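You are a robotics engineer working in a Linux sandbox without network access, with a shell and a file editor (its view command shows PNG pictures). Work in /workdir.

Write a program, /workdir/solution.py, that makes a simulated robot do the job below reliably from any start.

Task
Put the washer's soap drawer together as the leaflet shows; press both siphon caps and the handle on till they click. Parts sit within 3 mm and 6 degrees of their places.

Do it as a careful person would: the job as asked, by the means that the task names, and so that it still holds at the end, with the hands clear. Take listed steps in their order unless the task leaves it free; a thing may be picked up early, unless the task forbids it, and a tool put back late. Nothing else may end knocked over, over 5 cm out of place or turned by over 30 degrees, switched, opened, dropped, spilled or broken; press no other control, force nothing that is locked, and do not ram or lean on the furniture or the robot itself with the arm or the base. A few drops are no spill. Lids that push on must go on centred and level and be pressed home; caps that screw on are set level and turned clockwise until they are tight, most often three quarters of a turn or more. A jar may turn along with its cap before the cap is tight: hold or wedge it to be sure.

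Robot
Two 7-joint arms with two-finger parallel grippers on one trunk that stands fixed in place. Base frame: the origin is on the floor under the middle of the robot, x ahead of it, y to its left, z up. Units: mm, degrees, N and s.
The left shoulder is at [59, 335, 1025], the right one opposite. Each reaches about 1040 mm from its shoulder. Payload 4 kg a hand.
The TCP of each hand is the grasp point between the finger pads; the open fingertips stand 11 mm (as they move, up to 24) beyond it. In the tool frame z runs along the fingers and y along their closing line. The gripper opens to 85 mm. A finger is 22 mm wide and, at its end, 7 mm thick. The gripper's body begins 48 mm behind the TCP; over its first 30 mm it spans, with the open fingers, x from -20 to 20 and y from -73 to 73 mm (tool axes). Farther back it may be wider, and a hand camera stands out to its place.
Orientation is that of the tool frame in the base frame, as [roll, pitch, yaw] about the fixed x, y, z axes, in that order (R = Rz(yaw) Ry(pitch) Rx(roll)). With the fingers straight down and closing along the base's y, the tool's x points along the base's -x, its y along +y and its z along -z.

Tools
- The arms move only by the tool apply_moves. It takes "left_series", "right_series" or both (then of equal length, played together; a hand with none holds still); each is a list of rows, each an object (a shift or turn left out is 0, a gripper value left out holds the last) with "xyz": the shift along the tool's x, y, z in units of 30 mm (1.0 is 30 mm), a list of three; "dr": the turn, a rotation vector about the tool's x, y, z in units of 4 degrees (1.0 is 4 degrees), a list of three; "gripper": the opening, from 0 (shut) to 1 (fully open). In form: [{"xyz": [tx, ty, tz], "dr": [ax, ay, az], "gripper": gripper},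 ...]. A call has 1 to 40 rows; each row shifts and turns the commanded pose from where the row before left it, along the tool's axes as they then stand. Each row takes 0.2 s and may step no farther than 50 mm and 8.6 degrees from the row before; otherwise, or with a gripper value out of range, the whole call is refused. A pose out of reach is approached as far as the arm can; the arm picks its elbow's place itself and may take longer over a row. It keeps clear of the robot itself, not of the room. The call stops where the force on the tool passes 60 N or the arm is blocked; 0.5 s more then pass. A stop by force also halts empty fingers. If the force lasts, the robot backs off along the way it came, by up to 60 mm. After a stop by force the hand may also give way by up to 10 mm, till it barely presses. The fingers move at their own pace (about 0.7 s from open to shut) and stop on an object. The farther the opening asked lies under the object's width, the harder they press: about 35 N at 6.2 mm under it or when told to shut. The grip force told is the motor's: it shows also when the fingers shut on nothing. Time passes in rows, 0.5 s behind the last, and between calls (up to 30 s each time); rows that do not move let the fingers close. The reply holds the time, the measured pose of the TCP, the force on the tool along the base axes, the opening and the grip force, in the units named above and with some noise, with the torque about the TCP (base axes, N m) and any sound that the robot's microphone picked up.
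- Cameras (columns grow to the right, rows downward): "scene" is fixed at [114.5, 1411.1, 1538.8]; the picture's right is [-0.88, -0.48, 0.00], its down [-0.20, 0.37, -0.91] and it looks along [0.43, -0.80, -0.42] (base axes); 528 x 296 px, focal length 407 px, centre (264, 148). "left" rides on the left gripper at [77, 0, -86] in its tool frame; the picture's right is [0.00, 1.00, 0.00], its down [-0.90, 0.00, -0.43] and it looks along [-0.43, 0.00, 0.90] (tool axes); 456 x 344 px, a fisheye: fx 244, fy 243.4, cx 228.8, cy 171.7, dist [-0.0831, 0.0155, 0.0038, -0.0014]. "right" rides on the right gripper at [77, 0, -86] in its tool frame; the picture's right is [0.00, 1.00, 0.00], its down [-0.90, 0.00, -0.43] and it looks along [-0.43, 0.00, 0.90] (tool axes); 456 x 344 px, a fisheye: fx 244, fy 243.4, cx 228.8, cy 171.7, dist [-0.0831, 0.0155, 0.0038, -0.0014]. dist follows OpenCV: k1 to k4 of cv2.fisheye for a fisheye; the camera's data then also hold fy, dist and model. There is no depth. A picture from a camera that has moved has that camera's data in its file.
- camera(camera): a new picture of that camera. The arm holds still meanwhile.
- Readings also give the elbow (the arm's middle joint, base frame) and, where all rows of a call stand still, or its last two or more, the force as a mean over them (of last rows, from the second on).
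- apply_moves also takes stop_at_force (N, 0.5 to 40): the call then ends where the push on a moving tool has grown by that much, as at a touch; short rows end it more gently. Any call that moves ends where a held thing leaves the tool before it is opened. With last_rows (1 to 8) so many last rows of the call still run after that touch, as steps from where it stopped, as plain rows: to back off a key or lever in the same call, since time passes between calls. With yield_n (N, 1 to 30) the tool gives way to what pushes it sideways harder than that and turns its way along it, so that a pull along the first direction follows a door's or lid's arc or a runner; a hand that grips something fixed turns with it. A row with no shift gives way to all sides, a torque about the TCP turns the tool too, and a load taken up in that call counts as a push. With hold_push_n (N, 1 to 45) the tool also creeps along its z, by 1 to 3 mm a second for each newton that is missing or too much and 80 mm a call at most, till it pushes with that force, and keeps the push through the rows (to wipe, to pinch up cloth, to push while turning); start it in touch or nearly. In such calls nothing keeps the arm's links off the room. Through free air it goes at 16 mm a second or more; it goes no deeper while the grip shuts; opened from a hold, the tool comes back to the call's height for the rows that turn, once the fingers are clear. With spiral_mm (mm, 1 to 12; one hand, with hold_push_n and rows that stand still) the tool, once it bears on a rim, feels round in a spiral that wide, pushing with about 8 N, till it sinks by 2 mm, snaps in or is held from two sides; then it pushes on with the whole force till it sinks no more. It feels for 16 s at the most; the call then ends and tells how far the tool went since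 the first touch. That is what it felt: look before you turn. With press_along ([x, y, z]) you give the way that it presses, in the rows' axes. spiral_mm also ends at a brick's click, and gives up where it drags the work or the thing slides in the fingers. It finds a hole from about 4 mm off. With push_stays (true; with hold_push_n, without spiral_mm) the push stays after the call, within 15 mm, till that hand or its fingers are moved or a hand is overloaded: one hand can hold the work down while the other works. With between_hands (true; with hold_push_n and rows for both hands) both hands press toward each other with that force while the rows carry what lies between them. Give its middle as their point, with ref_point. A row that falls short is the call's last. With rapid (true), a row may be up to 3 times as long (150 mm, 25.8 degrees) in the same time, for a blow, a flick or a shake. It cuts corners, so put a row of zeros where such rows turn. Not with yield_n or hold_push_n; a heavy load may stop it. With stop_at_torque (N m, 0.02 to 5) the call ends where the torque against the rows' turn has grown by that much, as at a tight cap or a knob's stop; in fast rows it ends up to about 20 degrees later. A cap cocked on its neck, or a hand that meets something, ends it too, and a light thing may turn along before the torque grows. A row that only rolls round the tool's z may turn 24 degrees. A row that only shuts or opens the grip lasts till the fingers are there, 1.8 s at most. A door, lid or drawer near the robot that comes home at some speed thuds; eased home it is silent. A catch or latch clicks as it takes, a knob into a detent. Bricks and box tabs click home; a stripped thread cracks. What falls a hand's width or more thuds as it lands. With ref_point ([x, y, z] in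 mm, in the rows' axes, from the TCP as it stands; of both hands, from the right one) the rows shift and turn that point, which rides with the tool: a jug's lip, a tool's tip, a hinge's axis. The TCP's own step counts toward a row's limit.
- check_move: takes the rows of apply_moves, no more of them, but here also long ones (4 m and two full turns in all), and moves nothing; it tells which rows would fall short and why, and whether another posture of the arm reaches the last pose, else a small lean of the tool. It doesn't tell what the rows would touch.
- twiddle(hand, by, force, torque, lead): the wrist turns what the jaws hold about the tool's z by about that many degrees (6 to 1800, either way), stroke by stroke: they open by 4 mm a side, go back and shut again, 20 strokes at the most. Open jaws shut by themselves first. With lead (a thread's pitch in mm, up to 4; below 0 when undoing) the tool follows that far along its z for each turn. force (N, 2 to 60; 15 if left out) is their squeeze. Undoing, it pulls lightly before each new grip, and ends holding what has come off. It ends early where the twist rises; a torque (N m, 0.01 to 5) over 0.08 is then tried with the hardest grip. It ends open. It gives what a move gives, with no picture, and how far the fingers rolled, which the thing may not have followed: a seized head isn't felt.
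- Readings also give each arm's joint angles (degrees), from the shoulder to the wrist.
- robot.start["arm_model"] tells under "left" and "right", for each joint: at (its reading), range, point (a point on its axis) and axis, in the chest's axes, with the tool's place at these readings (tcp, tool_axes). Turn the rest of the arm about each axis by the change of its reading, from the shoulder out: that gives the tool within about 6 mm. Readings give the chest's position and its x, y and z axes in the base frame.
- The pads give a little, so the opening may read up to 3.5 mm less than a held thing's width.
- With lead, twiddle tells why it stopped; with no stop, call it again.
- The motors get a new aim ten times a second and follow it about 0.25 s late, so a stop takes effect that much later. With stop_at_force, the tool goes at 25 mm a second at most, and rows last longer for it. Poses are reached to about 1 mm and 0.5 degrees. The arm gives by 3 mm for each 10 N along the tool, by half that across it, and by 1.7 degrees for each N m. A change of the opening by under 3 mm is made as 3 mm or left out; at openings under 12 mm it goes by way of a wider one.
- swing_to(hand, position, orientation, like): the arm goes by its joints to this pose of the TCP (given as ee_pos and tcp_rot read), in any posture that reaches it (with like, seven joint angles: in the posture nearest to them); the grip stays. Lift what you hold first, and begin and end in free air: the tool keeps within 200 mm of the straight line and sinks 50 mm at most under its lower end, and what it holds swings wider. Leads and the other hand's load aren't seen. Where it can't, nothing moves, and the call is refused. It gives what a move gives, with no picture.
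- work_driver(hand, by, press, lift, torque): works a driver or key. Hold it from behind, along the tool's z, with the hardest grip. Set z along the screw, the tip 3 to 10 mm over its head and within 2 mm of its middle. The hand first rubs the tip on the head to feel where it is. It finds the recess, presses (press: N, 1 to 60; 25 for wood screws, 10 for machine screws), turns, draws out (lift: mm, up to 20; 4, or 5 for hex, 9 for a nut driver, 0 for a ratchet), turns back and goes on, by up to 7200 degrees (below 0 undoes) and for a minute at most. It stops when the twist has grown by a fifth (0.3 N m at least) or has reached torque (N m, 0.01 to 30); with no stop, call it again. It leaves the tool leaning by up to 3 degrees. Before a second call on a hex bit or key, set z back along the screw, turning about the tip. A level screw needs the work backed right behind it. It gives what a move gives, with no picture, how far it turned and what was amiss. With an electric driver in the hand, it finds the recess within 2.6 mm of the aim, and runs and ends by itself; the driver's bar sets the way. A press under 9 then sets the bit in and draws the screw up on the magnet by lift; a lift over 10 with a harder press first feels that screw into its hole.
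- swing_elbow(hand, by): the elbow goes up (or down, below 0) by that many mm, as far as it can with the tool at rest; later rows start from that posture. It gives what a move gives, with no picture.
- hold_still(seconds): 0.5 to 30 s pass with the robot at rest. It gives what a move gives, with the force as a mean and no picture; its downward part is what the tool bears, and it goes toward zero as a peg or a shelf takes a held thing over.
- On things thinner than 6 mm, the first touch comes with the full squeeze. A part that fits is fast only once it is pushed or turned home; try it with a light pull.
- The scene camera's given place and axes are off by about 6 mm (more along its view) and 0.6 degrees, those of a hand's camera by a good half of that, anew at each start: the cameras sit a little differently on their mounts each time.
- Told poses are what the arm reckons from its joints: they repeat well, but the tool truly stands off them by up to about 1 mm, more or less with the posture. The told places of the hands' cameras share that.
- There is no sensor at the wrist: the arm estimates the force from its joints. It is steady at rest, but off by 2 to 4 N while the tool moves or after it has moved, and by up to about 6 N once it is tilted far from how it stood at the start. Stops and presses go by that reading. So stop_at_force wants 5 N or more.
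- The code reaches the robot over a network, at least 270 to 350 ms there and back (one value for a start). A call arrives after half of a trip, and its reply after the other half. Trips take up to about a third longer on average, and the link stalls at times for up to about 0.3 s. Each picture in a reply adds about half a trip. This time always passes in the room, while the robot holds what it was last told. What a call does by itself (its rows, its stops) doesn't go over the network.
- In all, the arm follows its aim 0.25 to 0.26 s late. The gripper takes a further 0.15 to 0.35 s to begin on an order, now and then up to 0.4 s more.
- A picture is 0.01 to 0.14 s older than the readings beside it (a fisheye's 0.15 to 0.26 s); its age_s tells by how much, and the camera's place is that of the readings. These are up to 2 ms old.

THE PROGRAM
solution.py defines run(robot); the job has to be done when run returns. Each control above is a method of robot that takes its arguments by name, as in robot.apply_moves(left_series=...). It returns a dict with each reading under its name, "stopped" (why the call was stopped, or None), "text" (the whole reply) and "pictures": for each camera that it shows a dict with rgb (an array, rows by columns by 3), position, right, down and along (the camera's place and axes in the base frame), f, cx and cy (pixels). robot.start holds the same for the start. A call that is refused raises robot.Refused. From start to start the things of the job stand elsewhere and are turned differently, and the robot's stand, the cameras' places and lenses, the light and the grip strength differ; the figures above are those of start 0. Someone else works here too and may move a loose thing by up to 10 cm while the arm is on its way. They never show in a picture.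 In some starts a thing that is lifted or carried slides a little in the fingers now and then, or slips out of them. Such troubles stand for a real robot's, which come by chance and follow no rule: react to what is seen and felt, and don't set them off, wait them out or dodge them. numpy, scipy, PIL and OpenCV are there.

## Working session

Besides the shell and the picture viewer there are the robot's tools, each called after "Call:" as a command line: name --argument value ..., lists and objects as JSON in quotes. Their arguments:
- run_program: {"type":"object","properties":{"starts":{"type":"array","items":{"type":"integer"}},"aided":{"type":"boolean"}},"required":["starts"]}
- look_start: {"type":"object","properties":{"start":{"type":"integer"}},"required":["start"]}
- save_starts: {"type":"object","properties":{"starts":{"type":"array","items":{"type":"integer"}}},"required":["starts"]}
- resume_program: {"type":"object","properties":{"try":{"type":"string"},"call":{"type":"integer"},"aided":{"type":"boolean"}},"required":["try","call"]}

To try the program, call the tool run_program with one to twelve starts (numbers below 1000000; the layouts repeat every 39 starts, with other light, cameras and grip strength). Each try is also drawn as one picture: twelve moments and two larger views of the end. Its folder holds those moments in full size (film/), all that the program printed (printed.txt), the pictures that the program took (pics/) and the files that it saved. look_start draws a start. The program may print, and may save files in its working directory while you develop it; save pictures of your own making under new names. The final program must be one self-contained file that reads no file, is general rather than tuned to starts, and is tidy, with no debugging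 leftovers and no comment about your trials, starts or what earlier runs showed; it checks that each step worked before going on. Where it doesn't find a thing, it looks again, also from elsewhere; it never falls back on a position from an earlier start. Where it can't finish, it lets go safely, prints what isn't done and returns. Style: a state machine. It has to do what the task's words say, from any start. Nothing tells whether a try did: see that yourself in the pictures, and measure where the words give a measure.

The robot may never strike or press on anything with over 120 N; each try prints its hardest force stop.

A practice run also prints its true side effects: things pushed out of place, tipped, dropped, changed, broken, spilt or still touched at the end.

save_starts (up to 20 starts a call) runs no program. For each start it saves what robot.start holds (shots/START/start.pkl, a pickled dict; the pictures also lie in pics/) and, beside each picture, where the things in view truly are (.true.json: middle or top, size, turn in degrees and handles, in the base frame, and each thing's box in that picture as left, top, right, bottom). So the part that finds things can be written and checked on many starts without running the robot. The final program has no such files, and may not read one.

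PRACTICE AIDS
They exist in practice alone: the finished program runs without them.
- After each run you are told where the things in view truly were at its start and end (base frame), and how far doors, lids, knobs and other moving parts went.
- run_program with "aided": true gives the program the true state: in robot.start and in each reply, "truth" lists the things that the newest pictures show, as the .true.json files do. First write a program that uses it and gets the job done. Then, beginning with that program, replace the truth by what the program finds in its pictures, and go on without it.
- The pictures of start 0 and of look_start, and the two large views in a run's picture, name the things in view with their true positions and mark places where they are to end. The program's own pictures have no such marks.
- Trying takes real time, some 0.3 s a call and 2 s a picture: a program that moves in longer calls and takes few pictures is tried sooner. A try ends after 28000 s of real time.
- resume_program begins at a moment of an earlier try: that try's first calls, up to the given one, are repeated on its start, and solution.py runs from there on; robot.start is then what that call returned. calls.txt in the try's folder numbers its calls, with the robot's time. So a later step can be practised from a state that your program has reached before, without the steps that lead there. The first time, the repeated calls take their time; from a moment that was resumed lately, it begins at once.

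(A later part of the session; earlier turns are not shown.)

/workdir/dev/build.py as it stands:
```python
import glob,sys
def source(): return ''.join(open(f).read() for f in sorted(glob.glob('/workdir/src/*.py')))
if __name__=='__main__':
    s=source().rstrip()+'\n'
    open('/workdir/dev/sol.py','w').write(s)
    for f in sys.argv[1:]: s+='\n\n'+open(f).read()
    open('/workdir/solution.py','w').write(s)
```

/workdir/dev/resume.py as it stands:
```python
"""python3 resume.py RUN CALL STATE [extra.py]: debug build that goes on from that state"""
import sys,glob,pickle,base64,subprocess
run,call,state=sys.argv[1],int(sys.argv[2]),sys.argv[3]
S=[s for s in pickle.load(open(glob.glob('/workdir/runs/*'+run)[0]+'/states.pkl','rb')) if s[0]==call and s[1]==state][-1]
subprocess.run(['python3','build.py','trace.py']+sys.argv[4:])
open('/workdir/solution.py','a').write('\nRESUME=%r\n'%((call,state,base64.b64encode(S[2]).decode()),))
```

```bash
cd /workdir/src; cat 10_head.py 40_arm.py
```

```text
"""Puts the washer's soap drawer together in the order of the leaflet.

Every part is found in the hand cameras' pictures by fitting its drawing to them, and is
measured again in the fingers, just over its place, before it is put in.  A state machine
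(class Job) takes each part through find, take, aim, fit and check.  Units: mm, degrees, N.
"""
import copy
import heapq
import itertools
from collections import namedtuple
from functools import cached_property, lru_cache, partial

import cv2
import numpy as np
from scipy.linalg import block_diag
from scipy.spatial import cKDTree
from scipy.spatial.distance import cdist
from scipy.spatial.transform import Rotation


class Trouble(Exception):
    """A step did not work out; the state machine looks again."""


# ------------------------------------------------------------------ poses (4 x 4 matrices)

X, Y, Z = np.eye(3)


def unit(vector):
    return vector / (np.linalg.norm(vector, axis=-1, keepdims=True) + 1e-12)


def pose(position=(0, 0, 0), axes=np.eye(3)):
    result = np.eye(4)
    result[:3, :3], result[:3, 3] = axes, position
    return result


def shift(x=0.0, y=0.0, z=0.0):
    return pose((x, y, z))


def turn(axis, degrees, about=np.zeros(3)):
    axes = Rotation.from_rotvec(unit(np.asarray(axis, float)) * degrees, degrees=True).as_matrix()
    return pose(about - axes @ about, axes)


def inverse(frame):
    return pose(-frame[:3, :3].T @ frame[:3, 3], frame[:3, :3].T)


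def carry(frame, points):
    return np.asarray(points, float) @ frame[:3, :3].T + frame[:3, 3]


def nudge(steps):
    """Pose, or poses, of six numbers each: a shift and a rotation vector."""
    steps = np.asarray(steps, float)
    result = np.tile(np.eye(4), steps.shape[:-1] + (1, 1))
    result[..., :3, :3] = Rotation.from_rotvec(steps[..., 3:], degrees=True).as_matrix()
    result[..., :3, 3] = steps[..., :3]
    return result


def offset(origin, frame):
    """The six numbers that lead from one pose to another, in the axes of the first."""
    step = inverse(origin) @ frame
    return np.r_[step[:3, 3], Rotation.from_matrix(step[:3, :3]).as_rotvec(degrees=True)]


def apart(one, other):
    """Distance and angle between two poses."""
    step = offset(one, other)
    return np.linalg.norm(step[:3]), np.linalg.norm(step[3:])


def angle(one, other):
    return np.degrees(np.arccos(np.clip(unit(one) @ unit(other), -1, 1)))


def frame_of(position, z_axis, y_hint):
    z_axis = unit(np.asarray(z_axis, float))
    x_axis = unit(np.cross(y_hint, z_axis))
    return pose(position, np.column_stack([x_axis, np.cross(z_axis, x_axis), z_axis]))


def above(tool, height):
    """A tool pose raised in the plane of its fingers, so that they slide off what they stand round."""
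    return pose(unit(Z - tool[2, 1] * tool[:3, 1]) * height) @ tool


def heading(azimuth, elevation=0.0):
    a, e = np.radians([azimuth, elevation])
    return np.array([np.cos(a) * np.cos(e), np.sin(a) * np.cos(e), np.sin(e)])


# ------------------------------------------------------------------ the arms

UPPER_ARM, FOREARM, WRIST = 421.0, 314.0, 309.0
USUAL_POSTURE = [-40, 18, -13, 90, 0, 75, 60]
FOREARM_SHAPE = Shape(rods=[(0, 0, -45, FOREARM, 48)], spacing=15)


def blend(start, end, step=30.0, turn_step=7.5):
    """Poses in even steps along the straight way from one pose to another."""
    way = offset(start, end)
    count = max(1, int(np.ceil(max(np.linalg.norm(way[:3]) / step, np.linalg.norm(way[3:]) / turn_step) - 1e-6)))
    return list(start @ nudge(np.arange(1, count + 1)[:, None] / count * way))


class Arm:
    """One arm: its reach, its moves, its camera and the part it holds."""

    def __init__(self, robot, name, readings):
        self.robot, self.name, self.readings = robot, name, readings
        self.side = 1 if name == "left" else -1
        self.shoulder = np.array([59.0, 335.0 * self.side, 1025.0])
        self.mount, self.white = np.zeros(6), np.full(3, 210, np.float32)
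        self.aim, self.load, self.hold, self.way_back, self.clicks = self.tool, None, None, None, 0

    def reading(self, key):
        return np.asarray(self.readings[f"{self.name}_{key}"], float)

    @property
    def tool(self):
        return pose(self.reading("ee_pos"), Rotation.from_euler("xyz", self.reading("tcp_rot"), degrees=True).as_matrix())

    @property
    def opening(self):
        return float(np.clip(self.reading("opening"), 0, FULL_OPENING))

    @property
    def flipped(self):
        """Whether the shoulder or the wrist is bent the other way than usual."""
        angles = self.reading("joint angles")
        return abs(angles[0]) > 105 or abs(angles[2]) > 120 or angles[5] < 0

    @property
    def hand(self):
        return Body(hand_shape(round(self.opening)), self.tool)

    @property
    def limbs(self):
        wrist = carry(self.tool, -WRIST * Z)
        return [self.hand, Body(FOREARM_SHAPE, frame_of(wrist, self.reading("elbow") - wrist, (1, 2, 3)))]

    def joints(self, tools):
        """Where the wrist and the elbow will be at these tool poses."""
        wrist = tools[..., :3, 3] - WRIST * tools[..., :3, 2]
        span = wrist - self.shoulder
        reach = np.linalg.norm(span, axis=-1, keepdims=True)
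        along = np.minimum((UPPER_ARM ** 2 - FOREARM ** 2 + reach ** 2) / (2 * reach), UPPER_ARM)
        outward = unit(np.cross(Z, span)) * self.side
        up = unit(np.cross(span, outward)) * self.side
        return wrist, self.shoulder + unit(span) * along + (0.988 * up + 0.155 * outward) * np.sqrt(UPPER_ARM ** 2 - along ** 2)

    def bones(self, tool):
        """Points along the middle of the arm, from the back of the hand to the shoulder."""
        corners = [carry(tool, -130 * Z), *self.joints(tool), self.shoulder]
        return np.vstack([np.linspace(start, end, 9) for start, end in zip(corners, corners[1:])])

    def posture(self, tools):
        """For tool poses: the wrist's distance from the shoulder, its bend, its hinge and its twist."""
        (wrist, elbow), forward = self.joints(tools), tools[..., :3, 2]
        forearm = unit(wrist - elbow)
        hinge = unit(np.cross(forward, forearm))
        bend = np.degrees(np.arccos(np.clip((forearm * forward).sum(-1), -1, 1)))
        twist = np.degrees(np.arctan2((hinge * tools[..., :3, 0]).sum(-1), (hinge * tools[..., :3, 1]).sum(-1)))
        return np.linalg.norm(wrist - self.shoulder, axis=-1), bend, hinge, twist

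    def trespass(self, tools):
        """How far the wrist would be over on the other arm's side."""
        return np.maximum(-self.side * (tools[..., 1, 3] - WRIST * tools[..., 1, 2]), 0)

    def slack(self, tools):
        """Roughly how many degrees the tightest joint has to spare at these tool poses."""
        tools = np.asarray(tools)
        reach, bend, _, twist = self.posture(tools)
        return np.min([(724 - reach) / 2, (reach - 280) / 2, bend - 20, 111 - bend, 158 - np.abs(twist),
                       (270 - self.trespass(tools)) / 3], axis=0)

    def sweep(self, corners):
        """Poses along straight lines through the corners; the wrist untwists the way it can."""
        poses, all_twists = [], self.posture(np.array(corners))[3]
        all_twists[0] += 360 * np.round((self.side * self.reading("joint angles")[6] - all_twists[0]) / 360)
        for start, end, twists in zip(corners, corners[1:], zip(all_twists, all_twists[1:])):
            stride = 30.0 if self.load else 42.0
            count = 1 + int(max(apart(start, end)[0] / stride, angle(start[:3, 2], end[:3, 2]) / 4,
                                abs(twists[1] - twists[0]) / 7))
            for share in np.arange(1, count + 1) / count:
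                between = start + (end - start) * share
                hinge = self.posture(frame_of(between[:3, 3], between[:3, 2], (1, 2, 3)))[2]
                poses.append(frame_of(between[:3, 3], between[:3, 2], hinge)
                             @ turn(Z, twists[0] + (twists[1] - twists[0]) * share))
        return poses

    def call(self, rows, **options):
        return self.note(self.robot.apply_moves(**{f"{self.name}_series": rows}, **options))

    def swing(self, goal):
        self.note(self.robot.swing_to(
            hand=self.name, position=goal[:3, 3].tolist(),
            orientation=Rotation.from_matrix(goal[:3, :3]).as_euler("xyz", degrees=True).tolist(),
            like=USUAL_POSTURE))
        self.aim = self.tool

    def raise_elbow(self):
        elbow, usual = self.reading("elbow"), self.joints(self.tool)[1]
        if np.linalg.norm(elbow - usual) > 75 and elbow[2] < usual[2] - 3:
            self.note(self.robot.swing_elbow(hand=self.name, by=float(usual[2] - elbow[2])))

    def can_follow(self, poses):
        rows = self.rows(poses[::-1 - len(poses) // 40][::-1], np.inf, np.inf)
        return "fall short" not in self.robot.check_move(**{f"{self.name}_series": rows})["text"]

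    def note(self, reply):
        self.readings.update(reply)
        sounds = " ".join(line for line in reply["text"].splitlines() if "heard" in line)
        self.clicks += sounds.count("snap") + sounds.count("click") - sounds.count("pop")
        if self.load:
            self.load.pose = self.tool @ inverse(self.hold)
        return reply["stopped"]

    def rows(self, poses, step, turn_step):
        steps = [self.aim]
        for target in poses:
            steps += blend(steps[-1], target, step, turn_step)
        ways = [offset(before, after) for before, after in zip(steps, steps[1:])]
        return [{"xyz": (way[:3] / 30).tolist(), "dr": (way[3:] / 4).tolist()} for way in ways]

    def follow(self, poses, step=45.0, turn_step=8.4, **options):
        """Runs through the poses; returns why it was stopped, or None."""
        rows, stopped = self.rows(poses, step, turn_step) + [{}, {}], None
        while rows and not stopped:
            stopped, rows = self.call(rows[:40], **options), rows[40:]
        self.aim = self.tool if stopped else poses[-1]
        if self.load and not self.holding():
            raise Trouble(f"the {self.load.name} left the fingers")
        return stopped

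    def move(self, poses, step=45.0, within=2.5):
        """A move through free air, which has to arrive; what is left over is taken out once."""
        stopped = self.follow(poses, step)
        distance, degrees = apart(self.tool, poses[-1])
        if not stopped and within < max(distance, 2 * degrees) < 15:
            self.aim = self.tool
            stopped = self.follow(poses[-1:])
            distance, degrees = apart(self.tool, poses[-1])
        if stopped or distance > 4 or degrees > 2:
            self.aim = self.tool
            raise Trouble(f"the {self.name} hand did not get to its place ({stopped or 'out of reach'})")

    def trim(self, target):
        self.move([target], within=0.9)

    def feel_round(self, way):
        """Feels in a small spiral for the hole, pushing lightly along a way."""
        self.call([{}] * 3, hold_push_n=10, spiral_mm=4, press_along=(way @ self.tool[:3, :3]).tolist())
        self.aim = self.tool

    def push(self, way, force, depth=45.0):
        """Pushes harder step by step, giving way to the side, till something clicks; then it eases off."""
        rest, clicks, start = self.reading("force"), self.clicks, self.tool
        for _ in range(20):
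            felt = self.reading("force") - rest
            if self.clicks > clicks or -felt @ way > force or (self.tool - start)[:3, 3] @ way > depth:
                break
            if self.follow([pose(3 * way + 0.3 * (felt - way * (felt @ way))) @ self.aim]):
                break
        self.follow([self.tool], step=8)
        return self.clicks > clicks

    def set_fingers(self, opening):
        self.call([{"gripper": min(opening / FULL_OPENING, 1.0)}, {}, {}])

    def open_round(self, width, gap):
        self.set_fingers(max(width + 2 * gap, 13))

    def grasp(self, part, width):
        self.set_fingers(0)
        if not self.holding() or not -4.5 < self.opening - width < 2.5:
            raise Trouble(f"the fingers did not get hold of the {part.name}")

    def holding(self):
        return self.opening > 0.8 and self.reading("grasp_force") > 8
```

```bash
cd /workdir/src; cat 60_bench.py
```

```text
# ------------------------------------------------------------------ the work place

GAZES = unit(np.array([(across, up, 1) for across in (0, -0.35, 0.35) for up in (-0.1, -0.4)]) @ EYE[:3, :3].T)
STANCES = np.array([turn(heading(azimuth), tilt) @ turn(Z, yaw) @ turn(Y, 180)
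                    for tilt in (0, 12, 24, 36, 46, 56) for azimuth in range(0, 360, 30 if tilt else 360)
                    for yaw in range(0, 360, 15)])
WIDE_BERTH = 21.0
GROUND_SIZE = (TABLE.high - TABLE.low)[:2].astype(int)


@lru_cache(maxsize=60)
def tops(shape, place):
    """The squares of the ground's map that a shape at a place (as bytes) stands over, and its height there."""
    body, eye = Body(shape, np.frombuffer(place).reshape(4, 4)), 1e6 * Z
    flat = np.clip(carry(body.pose, shape.hull)[:, :2], 0, GROUND_SIZE - 1).astype(int)
    window = tuple(slice(low, high + 1) for low, high in zip(flat.min(0), flat.max(0)))
    rays = unit(np.moveaxis(np.mgrid[window + (slice(1),)], 0, -1) - eye)[:, :, 0]
    return window, eye[2] + body.entry(eye, rays.reshape(-1, 3)).reshape(rays.shape[:2]) * rays[..., 2]


class Ground:
    """The height of all that stands on the table, for each square millimetre: what a loose part rests on."""

    def __init__(self, board, bodies):
        self.frame = board @ pose(TABLE.low * (1, 1, 0))
        heights = np.full(GROUND_SIZE, TABLE.high[2], np.float32)
        for body in bodies:
            window, top = tops(body.shape, (inverse(self.frame) @ body.pose).tobytes())
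            heights[window] = np.maximum(heights[window], top)
        self.lean, self.fat = cv2.erode(heights, np.ones((4, 4))), cv2.dilate(heights, np.ones((7, 7)))

    def level(self, points):
        """Its greatest height, in the base frame, under these points."""
        squares = np.clip(np.round(carry(inverse(self.frame), points)[..., :2]).astype(int), 0, GROUND_SIZE - 1)
        return self.fat[squares[..., 0], squares[..., 1]].max() + self.frame[2, 3]

    def lifts(self, shape, poses):
        """How far each pose of a shape would have to rise to rest on it, at the least and at the most."""
        local, points = inverse(self.frame) @ poses, np.vstack([shape.creases[0][::3], shape.skin[0][::17]])
        points = points @ local[:, :3, :3].transpose(0, 2, 1) + local[:, None, :3, 3]
        x, y = np.clip(np.round(points[..., :2]).astype(int), 0, GROUND_SIZE - 1).transpose(2, 0, 1)
        return [(heights[x, y] - points[..., 2]).max(1) for heights in (self.lean, self.fat)]

    def misfit(self, shape, poses):
        """How far each pose is sunk into it (above 0) or floats over it (below 0)."""
        return np.clip(0, *self.lifts(shape, poses))

    def settle(self, shape, poses):
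        poses = np.array(poses)
        poses[:, 2, 3] += self.lifts(shape, poses)[0]
        return poses


def cheapest_first(choices, surcharge, most):
    """Yields choices, given as (cost, ...), by their whole cost.  The surcharge, which is None for
    a choice that will not do, is slow to work out; that is done for the likeliest few only."""
    priced = []
    for index in np.argsort([choice[0] for choice in choices]):
        cost, *choice = choices[index]
        while priced and priced[0][0] <= cost:
            yield choices[heapq.heappop(priced)[1]][1:]
        extra = surcharge(*choice)
        if extra is not None:
            heapq.heappush(priced, (cost + extra, index))
            most -= 1
        if most == 0:
            break
    yield from (choices[index][1:] for _, index in sorted(priced))


class Bench:
    """What is known of the work place, and how the hands get about in it."""

    def __init__(self, robot):
        self.robot, self.readings = robot, dict(robot.start)
        self.arms = [Arm(robot, name, self.readings) for name in ("left", "right")]
        self.board, self.table, self.racks = Body(BOARD, None), Body(TABLE, None), Body(RACKS, None, "black")
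        self.shell, self.leaflet = Body(SHELL, None, "grey"), Body(LEAFLET, None, "any")
        self.surrounds, self.parts = Body(SURROUNDS, None), kit(self.shell)
        self.unrest, self.random = 0, np.random.default_rng(0)

    def lay_out(self, board):
        self.board.pose = self.table.pose = self.racks.pose = self.surrounds.pose = board

    def on_board(self, x, y, z=0.0):
        return carry(self.board.pose, (x, y, z))

    def things(self, *but):
        """Everything whose place is known, but for these."""
        bodies = [self.board, self.table, self.racks, self.shell, self.leaflet] + self.parts
        return [body for body in bodies if body.pose is not None and body not in but]

    def obstacles(self, *but):
        return self.things(*but) + [self.surrounds]

    def other(self, arm):
        return self.arms[arm is self.arms[0]]

    def view(self, reply, arm):
        return View(reply["pictures"][arm.name], arm, arm.tool, [arm.hand] + self.other(arm).limbs)

    def look(self, arm):
        self.readings.update(self.robot.camera(camera=arm.name))
        return self.view(self.readings, arm)

    def room(self, arm, tool, bodies, enough=WIDE_BERTH):
        """How far the hand, with what it holds or the space between its fingers, would be from these bodies."""
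        held = carry(inverse(arm.hold), arm.load.shape.hull) if arm.load else JAWS.hull
        return clearance(carry(tool, np.vstack([arm.hand.shape.hull[::3], held[::2]])), bodies, enough)

    def crowded(self, arm, tool, margin=0.0):
        """Whether an arm would come too near the other one at a tool pose."""
        other = self.other(arm)
        return (cdist(arm.bones(tool), other.bones(other.aim)).min() < 135 + margin
                or self.room(arm, tool, other.limbs, 31 + margin) < 30 + margin)

    def clear_above(self, arm, tool):
        """The lowest pose over a tool pose that gives everything a wide berth, and the room that it has."""
        poses = [shift(z=height) @ tool for height in range(0, 121, 15)]
        rooms = [self.room(arm, raised, self.obstacles(arm.load)) for raised in poses]
        return poses[np.argmax(rooms)], max(rooms)

    def detours(self, arm, start, end, chances):
        """The corners of ways between two poses: straight, over the top, and some that are drawn by lot."""
        yield []
        for rise, aside in itertools.product((0, 30, 65, 110, 170), (0 * X, -0.8 * X, 1.5 * arm.side * Y)):
            level = max(start[2, 3], end[2, 3]) + rise
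            yield [pose(aside * rise + (level - tool[2, 3]) * Z) @ tool for tool in (start, end)]
        for _ in range(chances):
            yield [pose(self.random.normal((-30, 50 * arm.side, 50), 50)) @ tool @ shift(z=-self.random.uniform(0, 70))
                   for tool in (start, end)]

    def routes(self, arm, goal, alone, chances):
        """Clear ways from where the tool is to a pose in free air."""
        (start, first_room), (end, last_room) = self.clear_above(arm, arm.aim), self.clear_above(arm, goal)
        bodies, needed = self.obstacles(arm.load), min(first_room, last_room) - 3
        least_slack = min(arm.slack([start, end]).min(), 0) - 5
        for corners in self.detours(arm, start, end, chances):
            poses = arm.sweep([start] + corners + [end])
            if arm.slack(poses).min() > least_slack and all(
                    self.room(arm, tool, bodies) > needed and (alone or not self.crowded(arm, tool, -15))
                    for tool in poses[::2] + poses[1::2]):
                yield blend(arm.aim, start, 15) + [start] + poses + [end] + blend(end, goal, 15)

    def go(self, arm, goal, chances=0, first=True):
        """Takes the tool to a pose in free air, if it can; if it goes first, a free hand makes way for it."""
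        self.unwind(arm)
        other = self.other(arm)
        first = first and not other.load
        for poses in itertools.islice(self.routes(arm, goal, first, chances), 2 + chances // 10):
            if first and any(self.crowded(arm, tool, 40) for tool in poses[::-1]):
                self.park(other)
            if arm.can_follow(poses):
                arm.move(poses)
                return True
        return False

    def travel(self, arm, goal):
        if not self.go(arm, goal, 60):
            self.swing_away(arm)
            if not self.go(arm, goal, 60):
                raise Trouble(f"there is no clear way for the {arm.name} hand")

    def parking_place(self, arm):
        return shift(420, 550 * arm.side, self.board.pose[2, 3] + 280) @ turn(Z, 150 * arm.side) @ turn(Y, 180)

    def park(self, arm):
        if apart(arm.aim, self.parking_place(arm))[0] > 20 and not self.go(arm, self.parking_place(arm), 60, False):
            self.swing_away(arm)

    def swing_away(self, arm):
        """Goes up high, and from there by the joints to the parking place, in the usual posture."""
        arm.follow([shift(z=max(self.board.pose[2, 3] + 260 - arm.aim[2, 3], 0)) @ arm.aim], step=20)
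        arm.swing(self.parking_place(arm))

    def unwind(self, arm):
        """Brings an arm that has strayed from its usual posture back to it."""
        if arm.flipped:
            self.swing_away(arm)
        arm.raise_elbow()

    def let_go(self, arm, gap, way_back):
        """Opens the fingers a little, draws them off what they stand round, and opens them wide above it."""
        arm.load, arm.way_back = None, way_back
        if way_back is not None:
            arm.open_round(arm.opening, gap)
            arm.move([way_back], step=12)
            arm.way_back = None
        if arm.opening < FULL_OPENING - 3:
            arm.follow([shift(z=max(self.board.pose[2, 3] + 125 - arm.aim[2, 3], 0)) @ arm.aim])
            arm.set_fingers(FULL_OPENING)

    def blocker(self, part):
        """A loose part that lies where this one has to go, or None."""
        way = np.vstack([carry(part.place @ step, part.shape.hull) for step in [np.eye(4)] + part.entry_path()])
        loose = [other for other in self.parts if other is not part and not other.fitted and other.pose is not None]
        return next((other for other in loose if clearance(way, [other], 5.0) < 4), None)

    def vantages(self, arms, points, wishes, distance, subject):
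        """Arms and tool poses that show the points from about one of the wished-for sides, the best first."""
        busy = [body for arm in self.arms if arm.load for body in arm.limbs]
        crowd = cKDTree(np.vstack([carry(body.pose, body.shape.hull[::5]) for body in busy + [self.shell]]))
        choices = []
        for arm, (rank, gaze), extra in itertools.product(arms, enumerate(GAZES), (0, 35, 70, 110)):
            toward = -STANCES[:, :3, :3] @ gaze
            off_wish = np.degrees(np.arccos(np.clip((toward @ unit(np.array(wishes)).T).max(1), -1, 1)))
            tools, toward, off_wish = STANCES[off_wish < 35], toward[off_wish < 35], off_wish[off_wish < 35]
            tools[:, :3, 3] = points.mean(0) + toward * (distance + extra) - tools[:, :3, :3] @ EYE[:3, 3]
            slack, twist = arm.slack(tools), arm.posture(tools)[3]
            costs = (off_wish + 5 * min(rank, 2) + 0.25 * extra + 15 * (1 + tools[:, 2, 2]) + 0.5 * np.maximum(15 - slack, 0)
                     + 0.03 * arm.trespass(tools) + 0.03 * np.abs(twist - arm.posture(arm.aim)[3])
                     + 0.01 * np.linalg.norm(tools[:, :3, 3] - arm.aim[:3, 3], axis=1))
            hands = arm.hand.shape.hull[::60] @ tools[:, :3, :3].transpose(0, 2, 1) + tools[:, None, :3, 3]
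            usable = ((slack > 2) & (hands[..., 2].min(1) > self.board.pose[2, 3] + 25)
                      & np.isinf(crowd.query(hands, distance_upper_bound=32)[0]).all(1))
            choices += [(cost, arm, tool) for cost, tool in zip(costs[usable], tools[usable])]

        def hidden(arm, tool):
            if self.room(arm, tool, self.obstacles()) < WIDE_BERTH or busy and self.crowded(arm, tool):
                return None
            blinds = self.things(subject) + busy + [Body(arm.hand.shape, tool)]
            return 90 * (1 - in_sight(carry(tool, EYE[:3, 3]), points, blinds).mean())

        return cheapest_first(choices, hidden, 150)

    def look_at(self, points, wishes, distance, arms=None, subject=None):
        """A picture of the points; after setbacks it is taken from another side."""
        free = arms or [arm for arm in self.arms if not arm.load]
        wishes = carry(turn(Z, min(self.unrest, 3) * self.random.uniform(-15, 15)), wishes)
        for arm, tool in itertools.islice(self.vantages(free, points, wishes, distance, subject), 12):
            if self.go(arm, tool):
                return self.look(arm)
        raise Trouble("there is no place to look from")

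    def patch(self, x, y, z, half_x, half_y, count=5):
        """Points spread over a level patch above the board."""
        steps = np.linspace(-1, 1, count)
        return carry(self.board.pose, [(x + i * half_x, y + j * half_y, z) for i in steps for j in steps])

    def tour(self):
        """Pictures of the whole table."""
        return [self.look_at(self.patch(*patch), [wish], distance, [arm]) for arm in self.arms[::-1]
                for patch, wish, distance in (((10, arm.side * 270, 0, 120, 80), heading(-90 * arm.side, 85), 310),
                                              ((10, arm.side * 330, 0, 120, 50), heading(90 * arm.side, 62), 290),
                                              ((0, arm.side * 20, 58, 110, 110), Z, 240),
                                              ((55, -20, 58, 70, 120), heading(90 * arm.side, 52), 230),
                                              ((55, -20, 58, 70, 120), heading(180, 55), 210))]

    # ---- measuring things

    def find_kit(self, views):
        """Sets the cameras' places and colours, and the places of the board, the shell and the leaflet."""
        pads = Body(OPEN_PADS, np.eye(4))
        pad_views = [view_of_pads([view for view in views if view.arm is arm]) for arm in self.arms]
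        for view in pad_views:
            find_mount(view, pads)
        fit_edges([silhouette(view, "wood") for view in views], {self.board: play(15, (0.01, 0.01, 3))},
                  [], [self.shell], reaches=(24, 18, 12, 8, 6, 4))
        self.shell.pose = self.board.pose @ SHELL_STANDS
        fit_edges(views + pad_views, {self.shell: play(3, (0.01, 0.01, 1))}, [pads],
                  reaches=(6, 5, 4, 3, 2, 2, 1.5, 1.5), mounts=True)
        if support(views, self.shell, [])[0] < 0.62:
            raise Trouble("the drawer's shell is not plain to see")
        self.lay_out(self.shell.pose @ inverse(SHELL_STANDS))
        for view in views:
            view.casts.clear()
        floor = self.patch(*SHELL_STANDS[:2, 3], FLOOR + 0.5, 55, 100, 12)
        for arm in self.arms:
            tones = np.vstack([sample(view.rgb, view.project(floor)[None])[0][view.sees(floor, [self.shell])]
                               for view in views if view.arm is arm])
            tint = tones[np.argsort(tones.sum(1))[:len(tones) // 3]].mean(0)
            arm.white = tint / tint.mean() * np.median(tones)
        places = [self.board.pose @ shift(x, y) @ LEAFLET_STANDS for x in (0, 7) for y in range(-140, 100, 4)]
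        self.leaflet.pose = max(places, key=lambda place: support(views, Body(LEAFLET, place), [self.shell])[0])

    def ground(self, *but):
        return Ground(self.board.pose, self.things(self.table, *but))

    def follow_shell(self, views, free=()):
        """Measures the shell again, with the free bodies; the parts that are in it go along."""
        before, free = self.shell.pose, {self.shell: play((1, 1.5, 0.5), (0.05, 0.05, 0.3)), **dict(free)}
        fit_edges(views, free, [], self.things(*free), reaches=(5, 4, 3, 2, 1.5, 1.5))
        for part in self.parts:
            if part.fitted and part not in free:
                part.pose = self.shell.pose @ inverse(before) @ part.pose

    def borne_out(self, part, views):
        """How well the edges in the pictures bear out a part's pose (1 at best)."""
        share, count = support(views, part, self.things(part))
        return share * min(count / 40, 1)

    def gauge(self, part, views, slack):
        """Measures a part and what it goes on in the same pictures; tells how well they bear the part out."""
        self.follow_shell(views, {part: slack, **({} if part.base is self.shell else {part.base: play(0.7, 0.5)})})
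        return self.borne_out(part, views)

    def gauge_load(self, arm, views):
        """Measures how a part sits in the fingers, in which it may have slid and swung."""
        part, others, found = arm.load, self.things(arm.load), []
        slack = play((3, 0.7, 3), (1.5, 5, 1.5), arm.tool[:3, :3])
        for x, z, swing in sorted(itertools.product((0, -5, 5), (0, 5, -5, 10), (0, -8, 8, -16, 16)), key=np.linalg.norm):
            part.pose = arm.tool @ nudge((x, 0, z, 0, swing, 0)) @ inverse(arm.hold)
            fit_edges(views, {part: slack}, [], others, reaches=(5, 4, 3, 2, 1.5, 1.5))
            slid = apart(part.pose, arm.tool @ inverse(arm.hold))[1]
            found.append((self.borne_out(part, views) - 0.006 * slid, part.pose))
            if found[-1][0] > 0.72:
                break
        part.pose = max(found, key=lambda result: result[0])[1]
        if self.gauge(part, views, slack) < 0.5:
            raise Trouble(f"the {part.name} is not plain to see in the fingers")
        arm.hold = inverse(part.pose) @ arm.tool


class Search:
    """Looks for one part in some pictures."""

    def __init__(self, bench, part, views):
        self.bench, self.part, self.ground = bench, part, bench.ground(part)
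        self.evidence = [view.evidence(part.colour, bench.table, bench.things(part)) for view in views]

    def watching(self, point):
        """The evidence of the pictures that were taken near a point and face it."""
        return [seen for seen in self.evidence if np.linalg.norm(seen.view.eye - point) < 450
                and seen.view.sees(point[None], [])[0]]

    def patches(self):
        """The middles of the biggest patches of the part's colour."""
        xs, ys = np.arange(TABLE.low[0], 300, 4.0), np.arange(TABLE.low[1], TABLE.high[1], 4.0)
        heights, size = (10, 35, 60), self.part.shape.size
        plans = np.array([cv2.GaussianBlur(sum(
            overhead(view, np.maximum(likeness, 0), self.bench.board.pose @ shift(z=height), xs, ys)
            for view, likeness, _ in self.evidence), (0, 0), size / 28) * (1 - height / 200) for height in heights])
        for _ in range(4):
            level, row, column = np.unravel_index(plans.argmax(), plans.shape)
            if plans.max() > 0.08:
                yield self.bench.on_board(xs[row], ys[column], heights[level])
            plans[:, np.hypot(xs[:, None] - xs[row], ys - ys[column]) < size / 2] = 0

    def merit(self, evidence, poses):
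        """How well poses cover the part's colour, and rest low on what is under them."""
        shape = self.part.shape
        right, wrong = coverage(evidence, shape, poses)
        height = (poses @ np.r_[shape.middle, 1])[:, 2] - self.bench.board.pose[2, 3]
        return right - wrong - 0.002 * height - 0.02 * np.minimum(np.abs(self.ground.misfit(shape, poses)), 15)

    def resting(self, spot, merit):
        """The best poses near a spot in which the part lies flat."""
        shape, settle = self.part.shape, partial(self.ground.settle, self.part.shape)
        for rest in self.part.rests:
            poses = settle([pose(spot) @ turn(Z, yaw) @ rest @ pose(-shape.middle) for yaw in range(0, 360, 15)])
            first = merit(poses).argmax()
            for best in poses[[first, (first + 12) % 24]]:
                for spreads in ((shape.size / 9, shape.size / 9, 0, 0, 0, 14), (2, 2, 0, 5, 5, 3)):
                    best = climb(merit, best, spreads, shape.middle, settle=settle)
                yield best

    def leaning(self, spot, merit):
        """The best poses near a spot in which the part lies anyhow."""
        shape, random = self.part.shape, np.random.default_rng(2)
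        steps = np.hstack([random.normal(size=(2000, 3)) * shape.size / 12,
                           Rotation.random(2000, random_state=2).as_rotvec(degrees=True)])
        poses = self.ground.settle(shape, pose(spot) @ nudge(steps) @ pose(-shape.middle))
        spreads = np.repeat([shape.size / 12, 14], 3)
        poses = np.array([climb(merit, start, spreads, shape.middle, 5) for start in poses[np.argsort(-merit(poses))[:8]]])
        best = poses[merit(poses).argmax()]
        for axis, degrees in [(X, 0), (X, 180), (Y, 90), (Y, 180), (Y, 270), (Z, 180)]:
            yield climb(merit, best @ turn(axis, degrees, shape.middle), spreads / 2, shape.middle, 9)

    def guesses(self, way):
        """The five likeliest rough poses of the part."""
        found = []
        for spot in self.patches():
            merit = partial(self.merit, self.watching(spot))
            if self.watching(spot):
                found += [(merit(place[None])[0], place) for place in way(spot, merit)]
        return [place for value, place in sorted(found, key=lambda guess: -guess[0])[:5] if value > 0.03]

    def refine(self, start):
        """Fits the part from a rough pose, and tells how well the pictures bear that out (1 at best)."""
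        part, others = self.part, self.bench.things(self.part)
        part.pose = start
        evidence = self.watching(part.middle)
        views = [seen.view for seen in evidence]
        if not views:
            return 0.0
        fit_edges(views, {part: play(3, 5)}, [], others, reaches=(5, 4, 3, 2))
        part.level()
        misfit = self.ground.misfit(part.shape, part.pose[None])[0]
        if abs(misfit) < 6:
            part.pose = shift(z=misfit) @ part.pose
        fit_edges(views, {part: play((2, 2, 0.25), (1, 1, 3))}, [], others, reaches=(3, 2, 1.5, 1.5))
        right, wrong = (share[0] for share in coverage(evidence, part.shape, part.pose[None]))
        agreement = (right - wrong + 0.01) / (right + wrong + 0.04)
        return self.bench.borne_out(part, views) * np.clip(agreement / 0.5, 0, 1) * (1 if abs(misfit) < 6 else 0.75)

    def bears_out(self):
        """Whether nothing in the pictures speaks against the part's being where it is thought to be."""
        part, views = self.part, [seen.view for seen in self.evidence]
        twin = Body(part.shape, part.pose)
        others = self.bench.things(part)
        fit_edges(views, {twin: play(1.5, 1.5)}, [], others, reaches=(4, 3, 2))
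        share, count = support(views, twin, others)
        right, wrong = coverage(self.evidence, part.shape, twin.pose[None])
        return (share > 0.4 or count < 25) and wrong[0] < right[0] + 0.05

    def confirm(self):
        """Whether the part lies about as it was thought to; it is then measured."""
        before = self.part.pose
        if self.refine(before) > 0.62 and apart(before, self.part.pose)[0] < 12:
            return True
        self.part.pose = before
        return False

    def spot(self):
        """Looks for the part, first where it was; its pose is None if it is not in the pictures."""
        part, found = self.part, [(0.0, None)]
        if part.pose is not None:
            found.append((self.refine(part.pose), part.pose))
        for way in (self.resting, self.leaning):
            if max(merit for merit, _ in found) < 0.7:
                found += [(self.refine(start), part.pose) for start in self.guesses(way)]
        merit, place = max(found, key=lambda result: result[0])
        part.pose = place if merit > 0.48 else None
        return part.pose is not None
```

```bash
cd /workdir/src; cat 70_plans.py; cd ../dev; cat > x_miss.py <<'E'
def TWEAK(job):
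    job.misses = 2
E
python3 resume.py 022_start25 383 choose_grip x_miss.py; ls ../runs | tail -20
```

```text
# ------------------------------------------------------------------ choosing a grip

Plan = namedtuple("Plan", "arm grip gap place final onward", defaults=[None])
FINGER_GAP, APPROACH, STAND_OFF = 5.0, 40.0, 55.0
PUSHING_GAP, PUSHING_LEANS = 4.0, [(X, 0)] + list(itertools.product((X, Y), (-15, 15, -30, 30)))
ANY_WAY_UP = nudge(np.hstack([np.zeros((4000, 3)), Rotation.random(4000, random_state=3).as_rotvec(degrees=True)]))


def open_hand(grip, gap):
    return hand_shape(round(min(grip.width + 2 * gap, FULL_OPENING)))


def finger_room(bench, part, place, grip, gap):
    """The room that the hand has round a part that stands at a place; 0 if it touches the ground."""
    hull, tool = open_hand(grip, gap).hull, place @ grip.hold
    points = carry(tool, hull)
    if abs(tool[2, 1]) > 0.85 or clearance(points, [bench.board, bench.table], 1.0) < 0.8:
        return 0.0
    points = np.vstack([points] + [carry(above(tool, height), hull[::2]) for height in (APPROACH / 2, APPROACH)])
    return clearance(points, bench.obstacles(part, bench.board, bench.table), 8.0)


def ease(arm, tools, stations=(np.eye(4), shift(z=60)), steepest=62):
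    """What it costs to work at these tool poses; it is infinite where the arm cannot."""
    slack = np.min([arm.slack(station @ tools) for station in stations], axis=0)
    tilt = np.degrees(np.arccos(np.clip(-tools[..., 2, 2], -1, 1)))
    cost = 0.6 * np.maximum(22 - slack, 0) + (tilt / 15) ** 2 + 0.02 * arm.trespass(tools)
    return np.where((slack > 0) & (tilt < steepest), cost, np.inf)


class Planner:
    """Finds the shortest way for a part from where it lies to its place."""

    def __init__(self, bench, part):
        self.bench, self.part = bench, part

    def room_here(self, grip):
        """The room that the hand has for a grip on the part, and the gap to leave on either side."""
        room = finger_room(self.bench, self.part, self.part.pose, grip, FINGER_GAP)
        if room > FINGER_GAP / 2:
            return room, FINGER_GAP
        return min(finger_room(self.bench, self.part, self.part.pose, grip, FINGER_GAP / 2), FINGER_GAP / 2), FINGER_GAP / 2

    def costs_here(self, arm, grips):
        whims = self.bench.random.uniform(0, 5 * self.bench.unrest, len(grips))
        return ease(arm, self.part.pose @ np.array([grip.hold for grip in grips])) + [grip.cost for grip in grips] + whims

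    def pairings(self, grips, places, extras, final):
        """Plans that take the part to one of the places in one grip, the cheapest first."""
        room_here = lru_cache(None)(lambda g: self.room_here(grips[g]))
        room_there = lru_cache(None)(
            lambda p, g: finger_room(self.bench, self.part, places[p], grips[g], 0 if final else FINGER_GAP))

        def cramped(arm, p, g):
            if room_here(g)[0] > 1.2 and room_there(p, g) > (0.5 if final else 1.2):
                return 4 * (16 - room_here(g)[0] - room_there(p, g))
            return None

        choices, stations = [], self.part.stations() if final else (np.eye(4), shift(z=60))
        for arm in self.bench.arms:
            costs = self.costs_here(arm, grips)
            for g in np.flatnonzero(np.isfinite(costs)):
                totals = costs[g] + extras + ease(arm, places @ grips[g].hold, stations)
                choices += [(totals[p], arm, p, g) for p in np.flatnonzero(np.isfinite(totals))]
        for arm, p, g in cheapest_first(choices, cramped, 1000):
            yield Plan(arm, grips[g], room_here(g)[1], places[p], final)

    def direct(self):
        places = self.part.place @ np.array(self.part.twins)
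        return next(self.pairings(self.part.grips(), places, np.zeros(len(places)), True), None)

    def free_spots(self):
        """The middles of the emptiest patches in each half of the board, and the room that they have."""
        bench = self.bench
        points = bench.patch(0, 0, 8, BOARD.high[0] - 40, BOARD.high[1] - 40, 25)
        bodies = bench.things(self.part, bench.board, bench.table) + [Body(PANEL, bench.shell.pose @ shift(0, 155))]
        room = np.min([body.shape.distance(carry(inverse(body.pose), points)) for body in bodies], axis=0)
        for side in (-1, 1) * 4:
            best = np.argmax(room * (side * (points[:, 1] - bench.board.pose[1, 3]) > 0))
            if room[best] > 22:
                yield points[best], room[best]
            room[np.linalg.norm(points - points[best], axis=1) < 45] = 0

    def shifts(self):
        """Plans that put the part down on a free patch of the board."""
        bench, part, choices = self.bench, self.part, []
        others = bench.things(part, bench.board, bench.table)
        for (spot, room), yaw, (rest, cost) in itertools.product(self.free_spots(), range(0, 360, 30), part.set_downs()):
            place = pose(spot) @ turn(Z, yaw) @ rest @ pose(-part.shape.middle)
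            place[2, 3] += bench.board.pose[2, 3] - carry(place, part.shape.hull)[:, 2].min()
            if clearance(carry(place, part.shape.hull), others) > 10:
                choices.append((place, cost + 0.2 * max(60 - room, 0)))
        return self.pairings(part.loose_grips(), *map(np.array, zip(*choices)), False) if choices else iter(())

    def by_stops(self, stops):
        """The first move of a way with so many stops on the board."""
        part, start, tried = self.part, self.part.pose, set()
        if not stops:
            return self.direct() or (self.hand_over() if part.passes else None)
        for plan in self.shifts():
            if plan.place.tobytes() not in tried:
                tried.add(plan.place.tobytes())
                part.pose = plan.place
                onward = part.topples() or any(self.by_stops(fewer) for fewer in range(stops))
                part.pose = start
                if onward:
                    return plan
                if len(tried) > 4 * stops ** 3:
                    break
        return None

    def meeting(self, giver, first, taker, second):
        """Where in the air both hands can hold the part with these grips, or None."""
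        bench, part, giving = self.bench, self.part, Body(open_hand(first, FINGER_GAP), first.hold)
        taking = open_hand(second, FINGER_GAP).hull
        if any(clearance(carry(second.hold @ shift(z=-back), taking), [giving], 31) < room
               for back, room in ((0, 5), (20, 5), (STAND_OFF, 20))):
            return None
        choices = []
        for (spot, room), height in itertools.product(itertools.islice(self.free_spots(), 4), (90, 140)):
            places = pose(spot + height * Z) @ ANY_WAY_UP @ pose(-part.shape.middle)
            tools = [places @ first.hold, places @ second.hold]
            spread = giver.side * (giver.joints(tools[0])[0] - taker.joints(tools[1])[0])[:, 1]
            costs = (ease(giver, tools[0], steepest=95) + ease(taker, tools[1], steepest=95)
                     + 0.1 * (height - room - spread) + np.where(spread > 220, 0, np.inf))
            choices += [(costs[k], places[k]) for k in np.argsort(costs)[:12] if np.isfinite(costs[k])]
        points = np.vstack([part.shape.hull, carry(first.hold, giving.shape.hull), carry(second.hold, taking)])[::3]
        clear = (place for _, place in sorted(choices, key=lambda choice: choice[0])
                 if clearance(carry(place, points), bench.obstacles(part), 30) > 25)
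        return next(clear, None)

    def hand_over(self):
        """A plan that picks the part up anyhow and passes it to the other hand."""
        bench, part, grips = self.bench, self.part, self.part.loose_grips()
        endings = sorted(((ease(arm, part.place @ twin @ grip.hold, part.stations()) + grip.cost,
                           Plan(arm, grip, FINGER_GAP, part.place @ twin, True))
                          for arm, twin, grip in itertools.product(bench.arms, part.twins, part.grips())),
                         key=lambda ending: ending[0])
        endings = [plan for cost, plan in endings[:60]
                   if np.isfinite(cost) and finger_room(bench, part, plan.place, plan.grip, 0) > 1.2]
        choices = [(cost, arm, grip) for arm in bench.arms
                   for cost, grip in zip(self.costs_here(arm, grips), grips) if np.isfinite(cost)]

        def cramped(arm, grip):
            room = self.room_here(grip)[0]
            return 3 * (8 - room) if room > 1.2 else None

        for giver, grip in cheapest_first(choices, cramped, 24):
            for ending in [plan for plan in endings if plan.arm is not giver][:16]:
                place = self.meeting(giver, grip, ending.arm, ending.grip)
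                if place is not None:
                    return Plan(giver, grip, self.room_here(grip)[1], place, False, ending)
        return None

    def best(self):
        return self.by_stops(0) or self.by_stops(1) or self.by_stops(2)

    def openness(self, places):
        """How far the part's middle would be from other things and from the edges of the board."""
        bench, middles = self.bench, (places @ np.r_[self.part.shape.middle, 1])[:, :3]
        rooms = [body.shape.distance(carry(inverse(body.pose), middles)) + (body is bench.racks) * 45
                 for body in bench.things(self.part, bench.board, bench.table)]
        inside = (BOARD.high[:2] - np.abs(carry(inverse(bench.board.pose), middles)[:, :2])).min(1)
        return np.minimum(np.min(rooms + [1.5 * inside + 35], axis=0), 95)

    def pushers(self, way, length, ground):
        """Poses of the shut fingers just behind the part, from which they can push it along the ground."""
        part, hull, across = self.part, hand_shape(0).hull, np.cross(Z, way)
        points = carry(part.pose, part.shape.hull)
        points = points[np.abs((points - part.middle) @ across) < 9]
        rear = part.middle + way * ((points - part.middle) @ way).min()
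        level = ground.level(rear + np.arange(-20, length, 3)[:, None] * way + np.array([-12, 0, 12])[:, None, None] * across) + 1.2
        points = points[points[:, 2] > level + 1.5]
        for (axis, lean), yaw in itertools.product(PUSHING_LEANS if len(points) else (), range(0, 360, 90)):
            tool = frame_of(part.middle, -Z, across) @ turn(axis, lean) @ turn(Z, yaw)
            tool[2, 3] += level - carry(tool, hull)[:, 2].min()
            fingers = carry(tool, hull)
            fingers = fingers[fingers[:, 2] < points[:, 2].max() + 2]
            tool[:3, 3] += way * ((points @ way).min() - (fingers @ way).max() - PUSHING_GAP) + across * (
                (part.middle - fingers.mean(0)) @ across)
            yield Grip(inverse(part.pose) @ tool, 0, 0.3 * abs(lean))

    def shove(self):
        """A plan that pushes the part out into the open with the shut fingers, or None."""
        bench, part, choices = self.bench, self.part, []
        ground, lengths = bench.ground(part), np.arange(5, 120, 5)
        for way in map(heading, range(0, 360, 15)):
            places = np.array([pose(way * length) @ part.pose for length in lengths])
            free = np.cumprod(ground.lifts(part.shape, places)[0] < 1.5) * (lengths >= 20)
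            costs = np.where(free, 0.15 * lengths - self.openness(places), np.inf)
            best = costs.argmin()
            grips = list(self.pushers(way, lengths[best], ground)) if free.any() else []
            for arm in bench.arms if grips else ():
                choices += [(cost + costs[best], arm, grip, places[best])
                            for cost, grip in zip(self.costs_here(arm, grips), grips) if np.isfinite(cost)]

        def cramped(arm, grip, place):
            start = part.pose @ grip.hold
            way_in = np.vstack([carry(above(start, height), hand_shape(0).hull) for height in (0, 12, 25, APPROACH)])
            room = min(finger_room(bench, part, part.pose, grip, 0), clearance(way_in, [part]))
            for step in blend(part.pose, place, 15):
                room = min(room, finger_room(bench, part, step, grip, 0)) if room > 1.2 else room
            return 5 * (PUSHING_GAP - room) if room > 1.2 and arm.slack([place @ grip.hold])[0] > 0 else None

        return next((Plan(arm, grip, 0, place, False) for arm, grip, place in cheapest_first(choices, cramped, 30)), None)

    def prod(self):
        """A plan to push the part home with the shut fingers."""
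        return next(self.pairings(self.part.prods(), self.part.pose[None], np.zeros(1), False), None)


022_start13
022_start17
022_start2
022_start22
022_start25
022_start26
022_start28
022_start3
022_start7
023_start0
024_start0
025_start0
026_start0
027_start0
028_start2
029_start28
030_start12
031_start0
032_start0
033_start25
```

Call:
resume_program --try "022_start25" --call 383 --aided true

```text
start 25: the program ran to its end; ended at 1409 s after 208 calls; force stops 0; side effects: none; picture: runs/034_start25/film.png
truly, at the start (base frame, mm): long divider middle [428.0, 30.0, 785.0], turned -90.0 degrees; short divider middle [613.0, -160.0, 784.0], turned -90.0 degrees; gel flap middle [613.0, -240.0, 784.0], turned -90.0 degrees; sieve middle [513.0, -160.0, 784.0], turned -90.0 degrees; short divider middle [513.0, -240.0, 784.0], turned -90.0 degrees; softener cover middle [412.0, 244.0, 763.0], turned 94.0 degrees; front panel middle [578.0, 350.0, 790.0], turned 180.0 degrees; siphon cap middle [468.0, 48.0, 761.0], turned 21.0 degrees; siphon cap middle [417.0, -283.0, 760.0], turned -8.0 degrees; drawer handle middle [540.0, 230.0, 761.0], turned 10.0 degrees; soap drawer shell middle [583.0, 34.0, 778.0], turned -90.0 degrees; soap drawer job board middle [528.0, 50.0, 752.0], turned -90.0 degrees; soap drawer leaflet middle [784.0, 64.0, 873.0], turned -91.0 degrees
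truly, at the end (base frame, mm): long divider middle [584.0, 29.0, 789.0], turned -90.0 degrees; short divider middle [550.0, 49.0, 788.0], turned -90.0 degrees; gel flap middle [618.0, 68.0, 788.0], turned 90.0 degrees; sieve middle [618.0, -56.0, 788.0], turned -90.0 degrees; short divider middle [550.0, -21.0, 788.0], turned -90.0 degrees; softener cover middle [551.0, 98.0, 813.0], turned -90.0 degrees; front panel middle [585.0, 158.0, 790.0], turned 180.0 degrees; siphon cap middle [550.0, 79.0, 775.0], turned 133.0 degrees; siphon cap middle [550.0, 14.0, 775.0], turned 101.0 degrees; drawer handle middle [585.0, 177.0, 795.0], turned 180.0 degrees
The drawer is put together.
```

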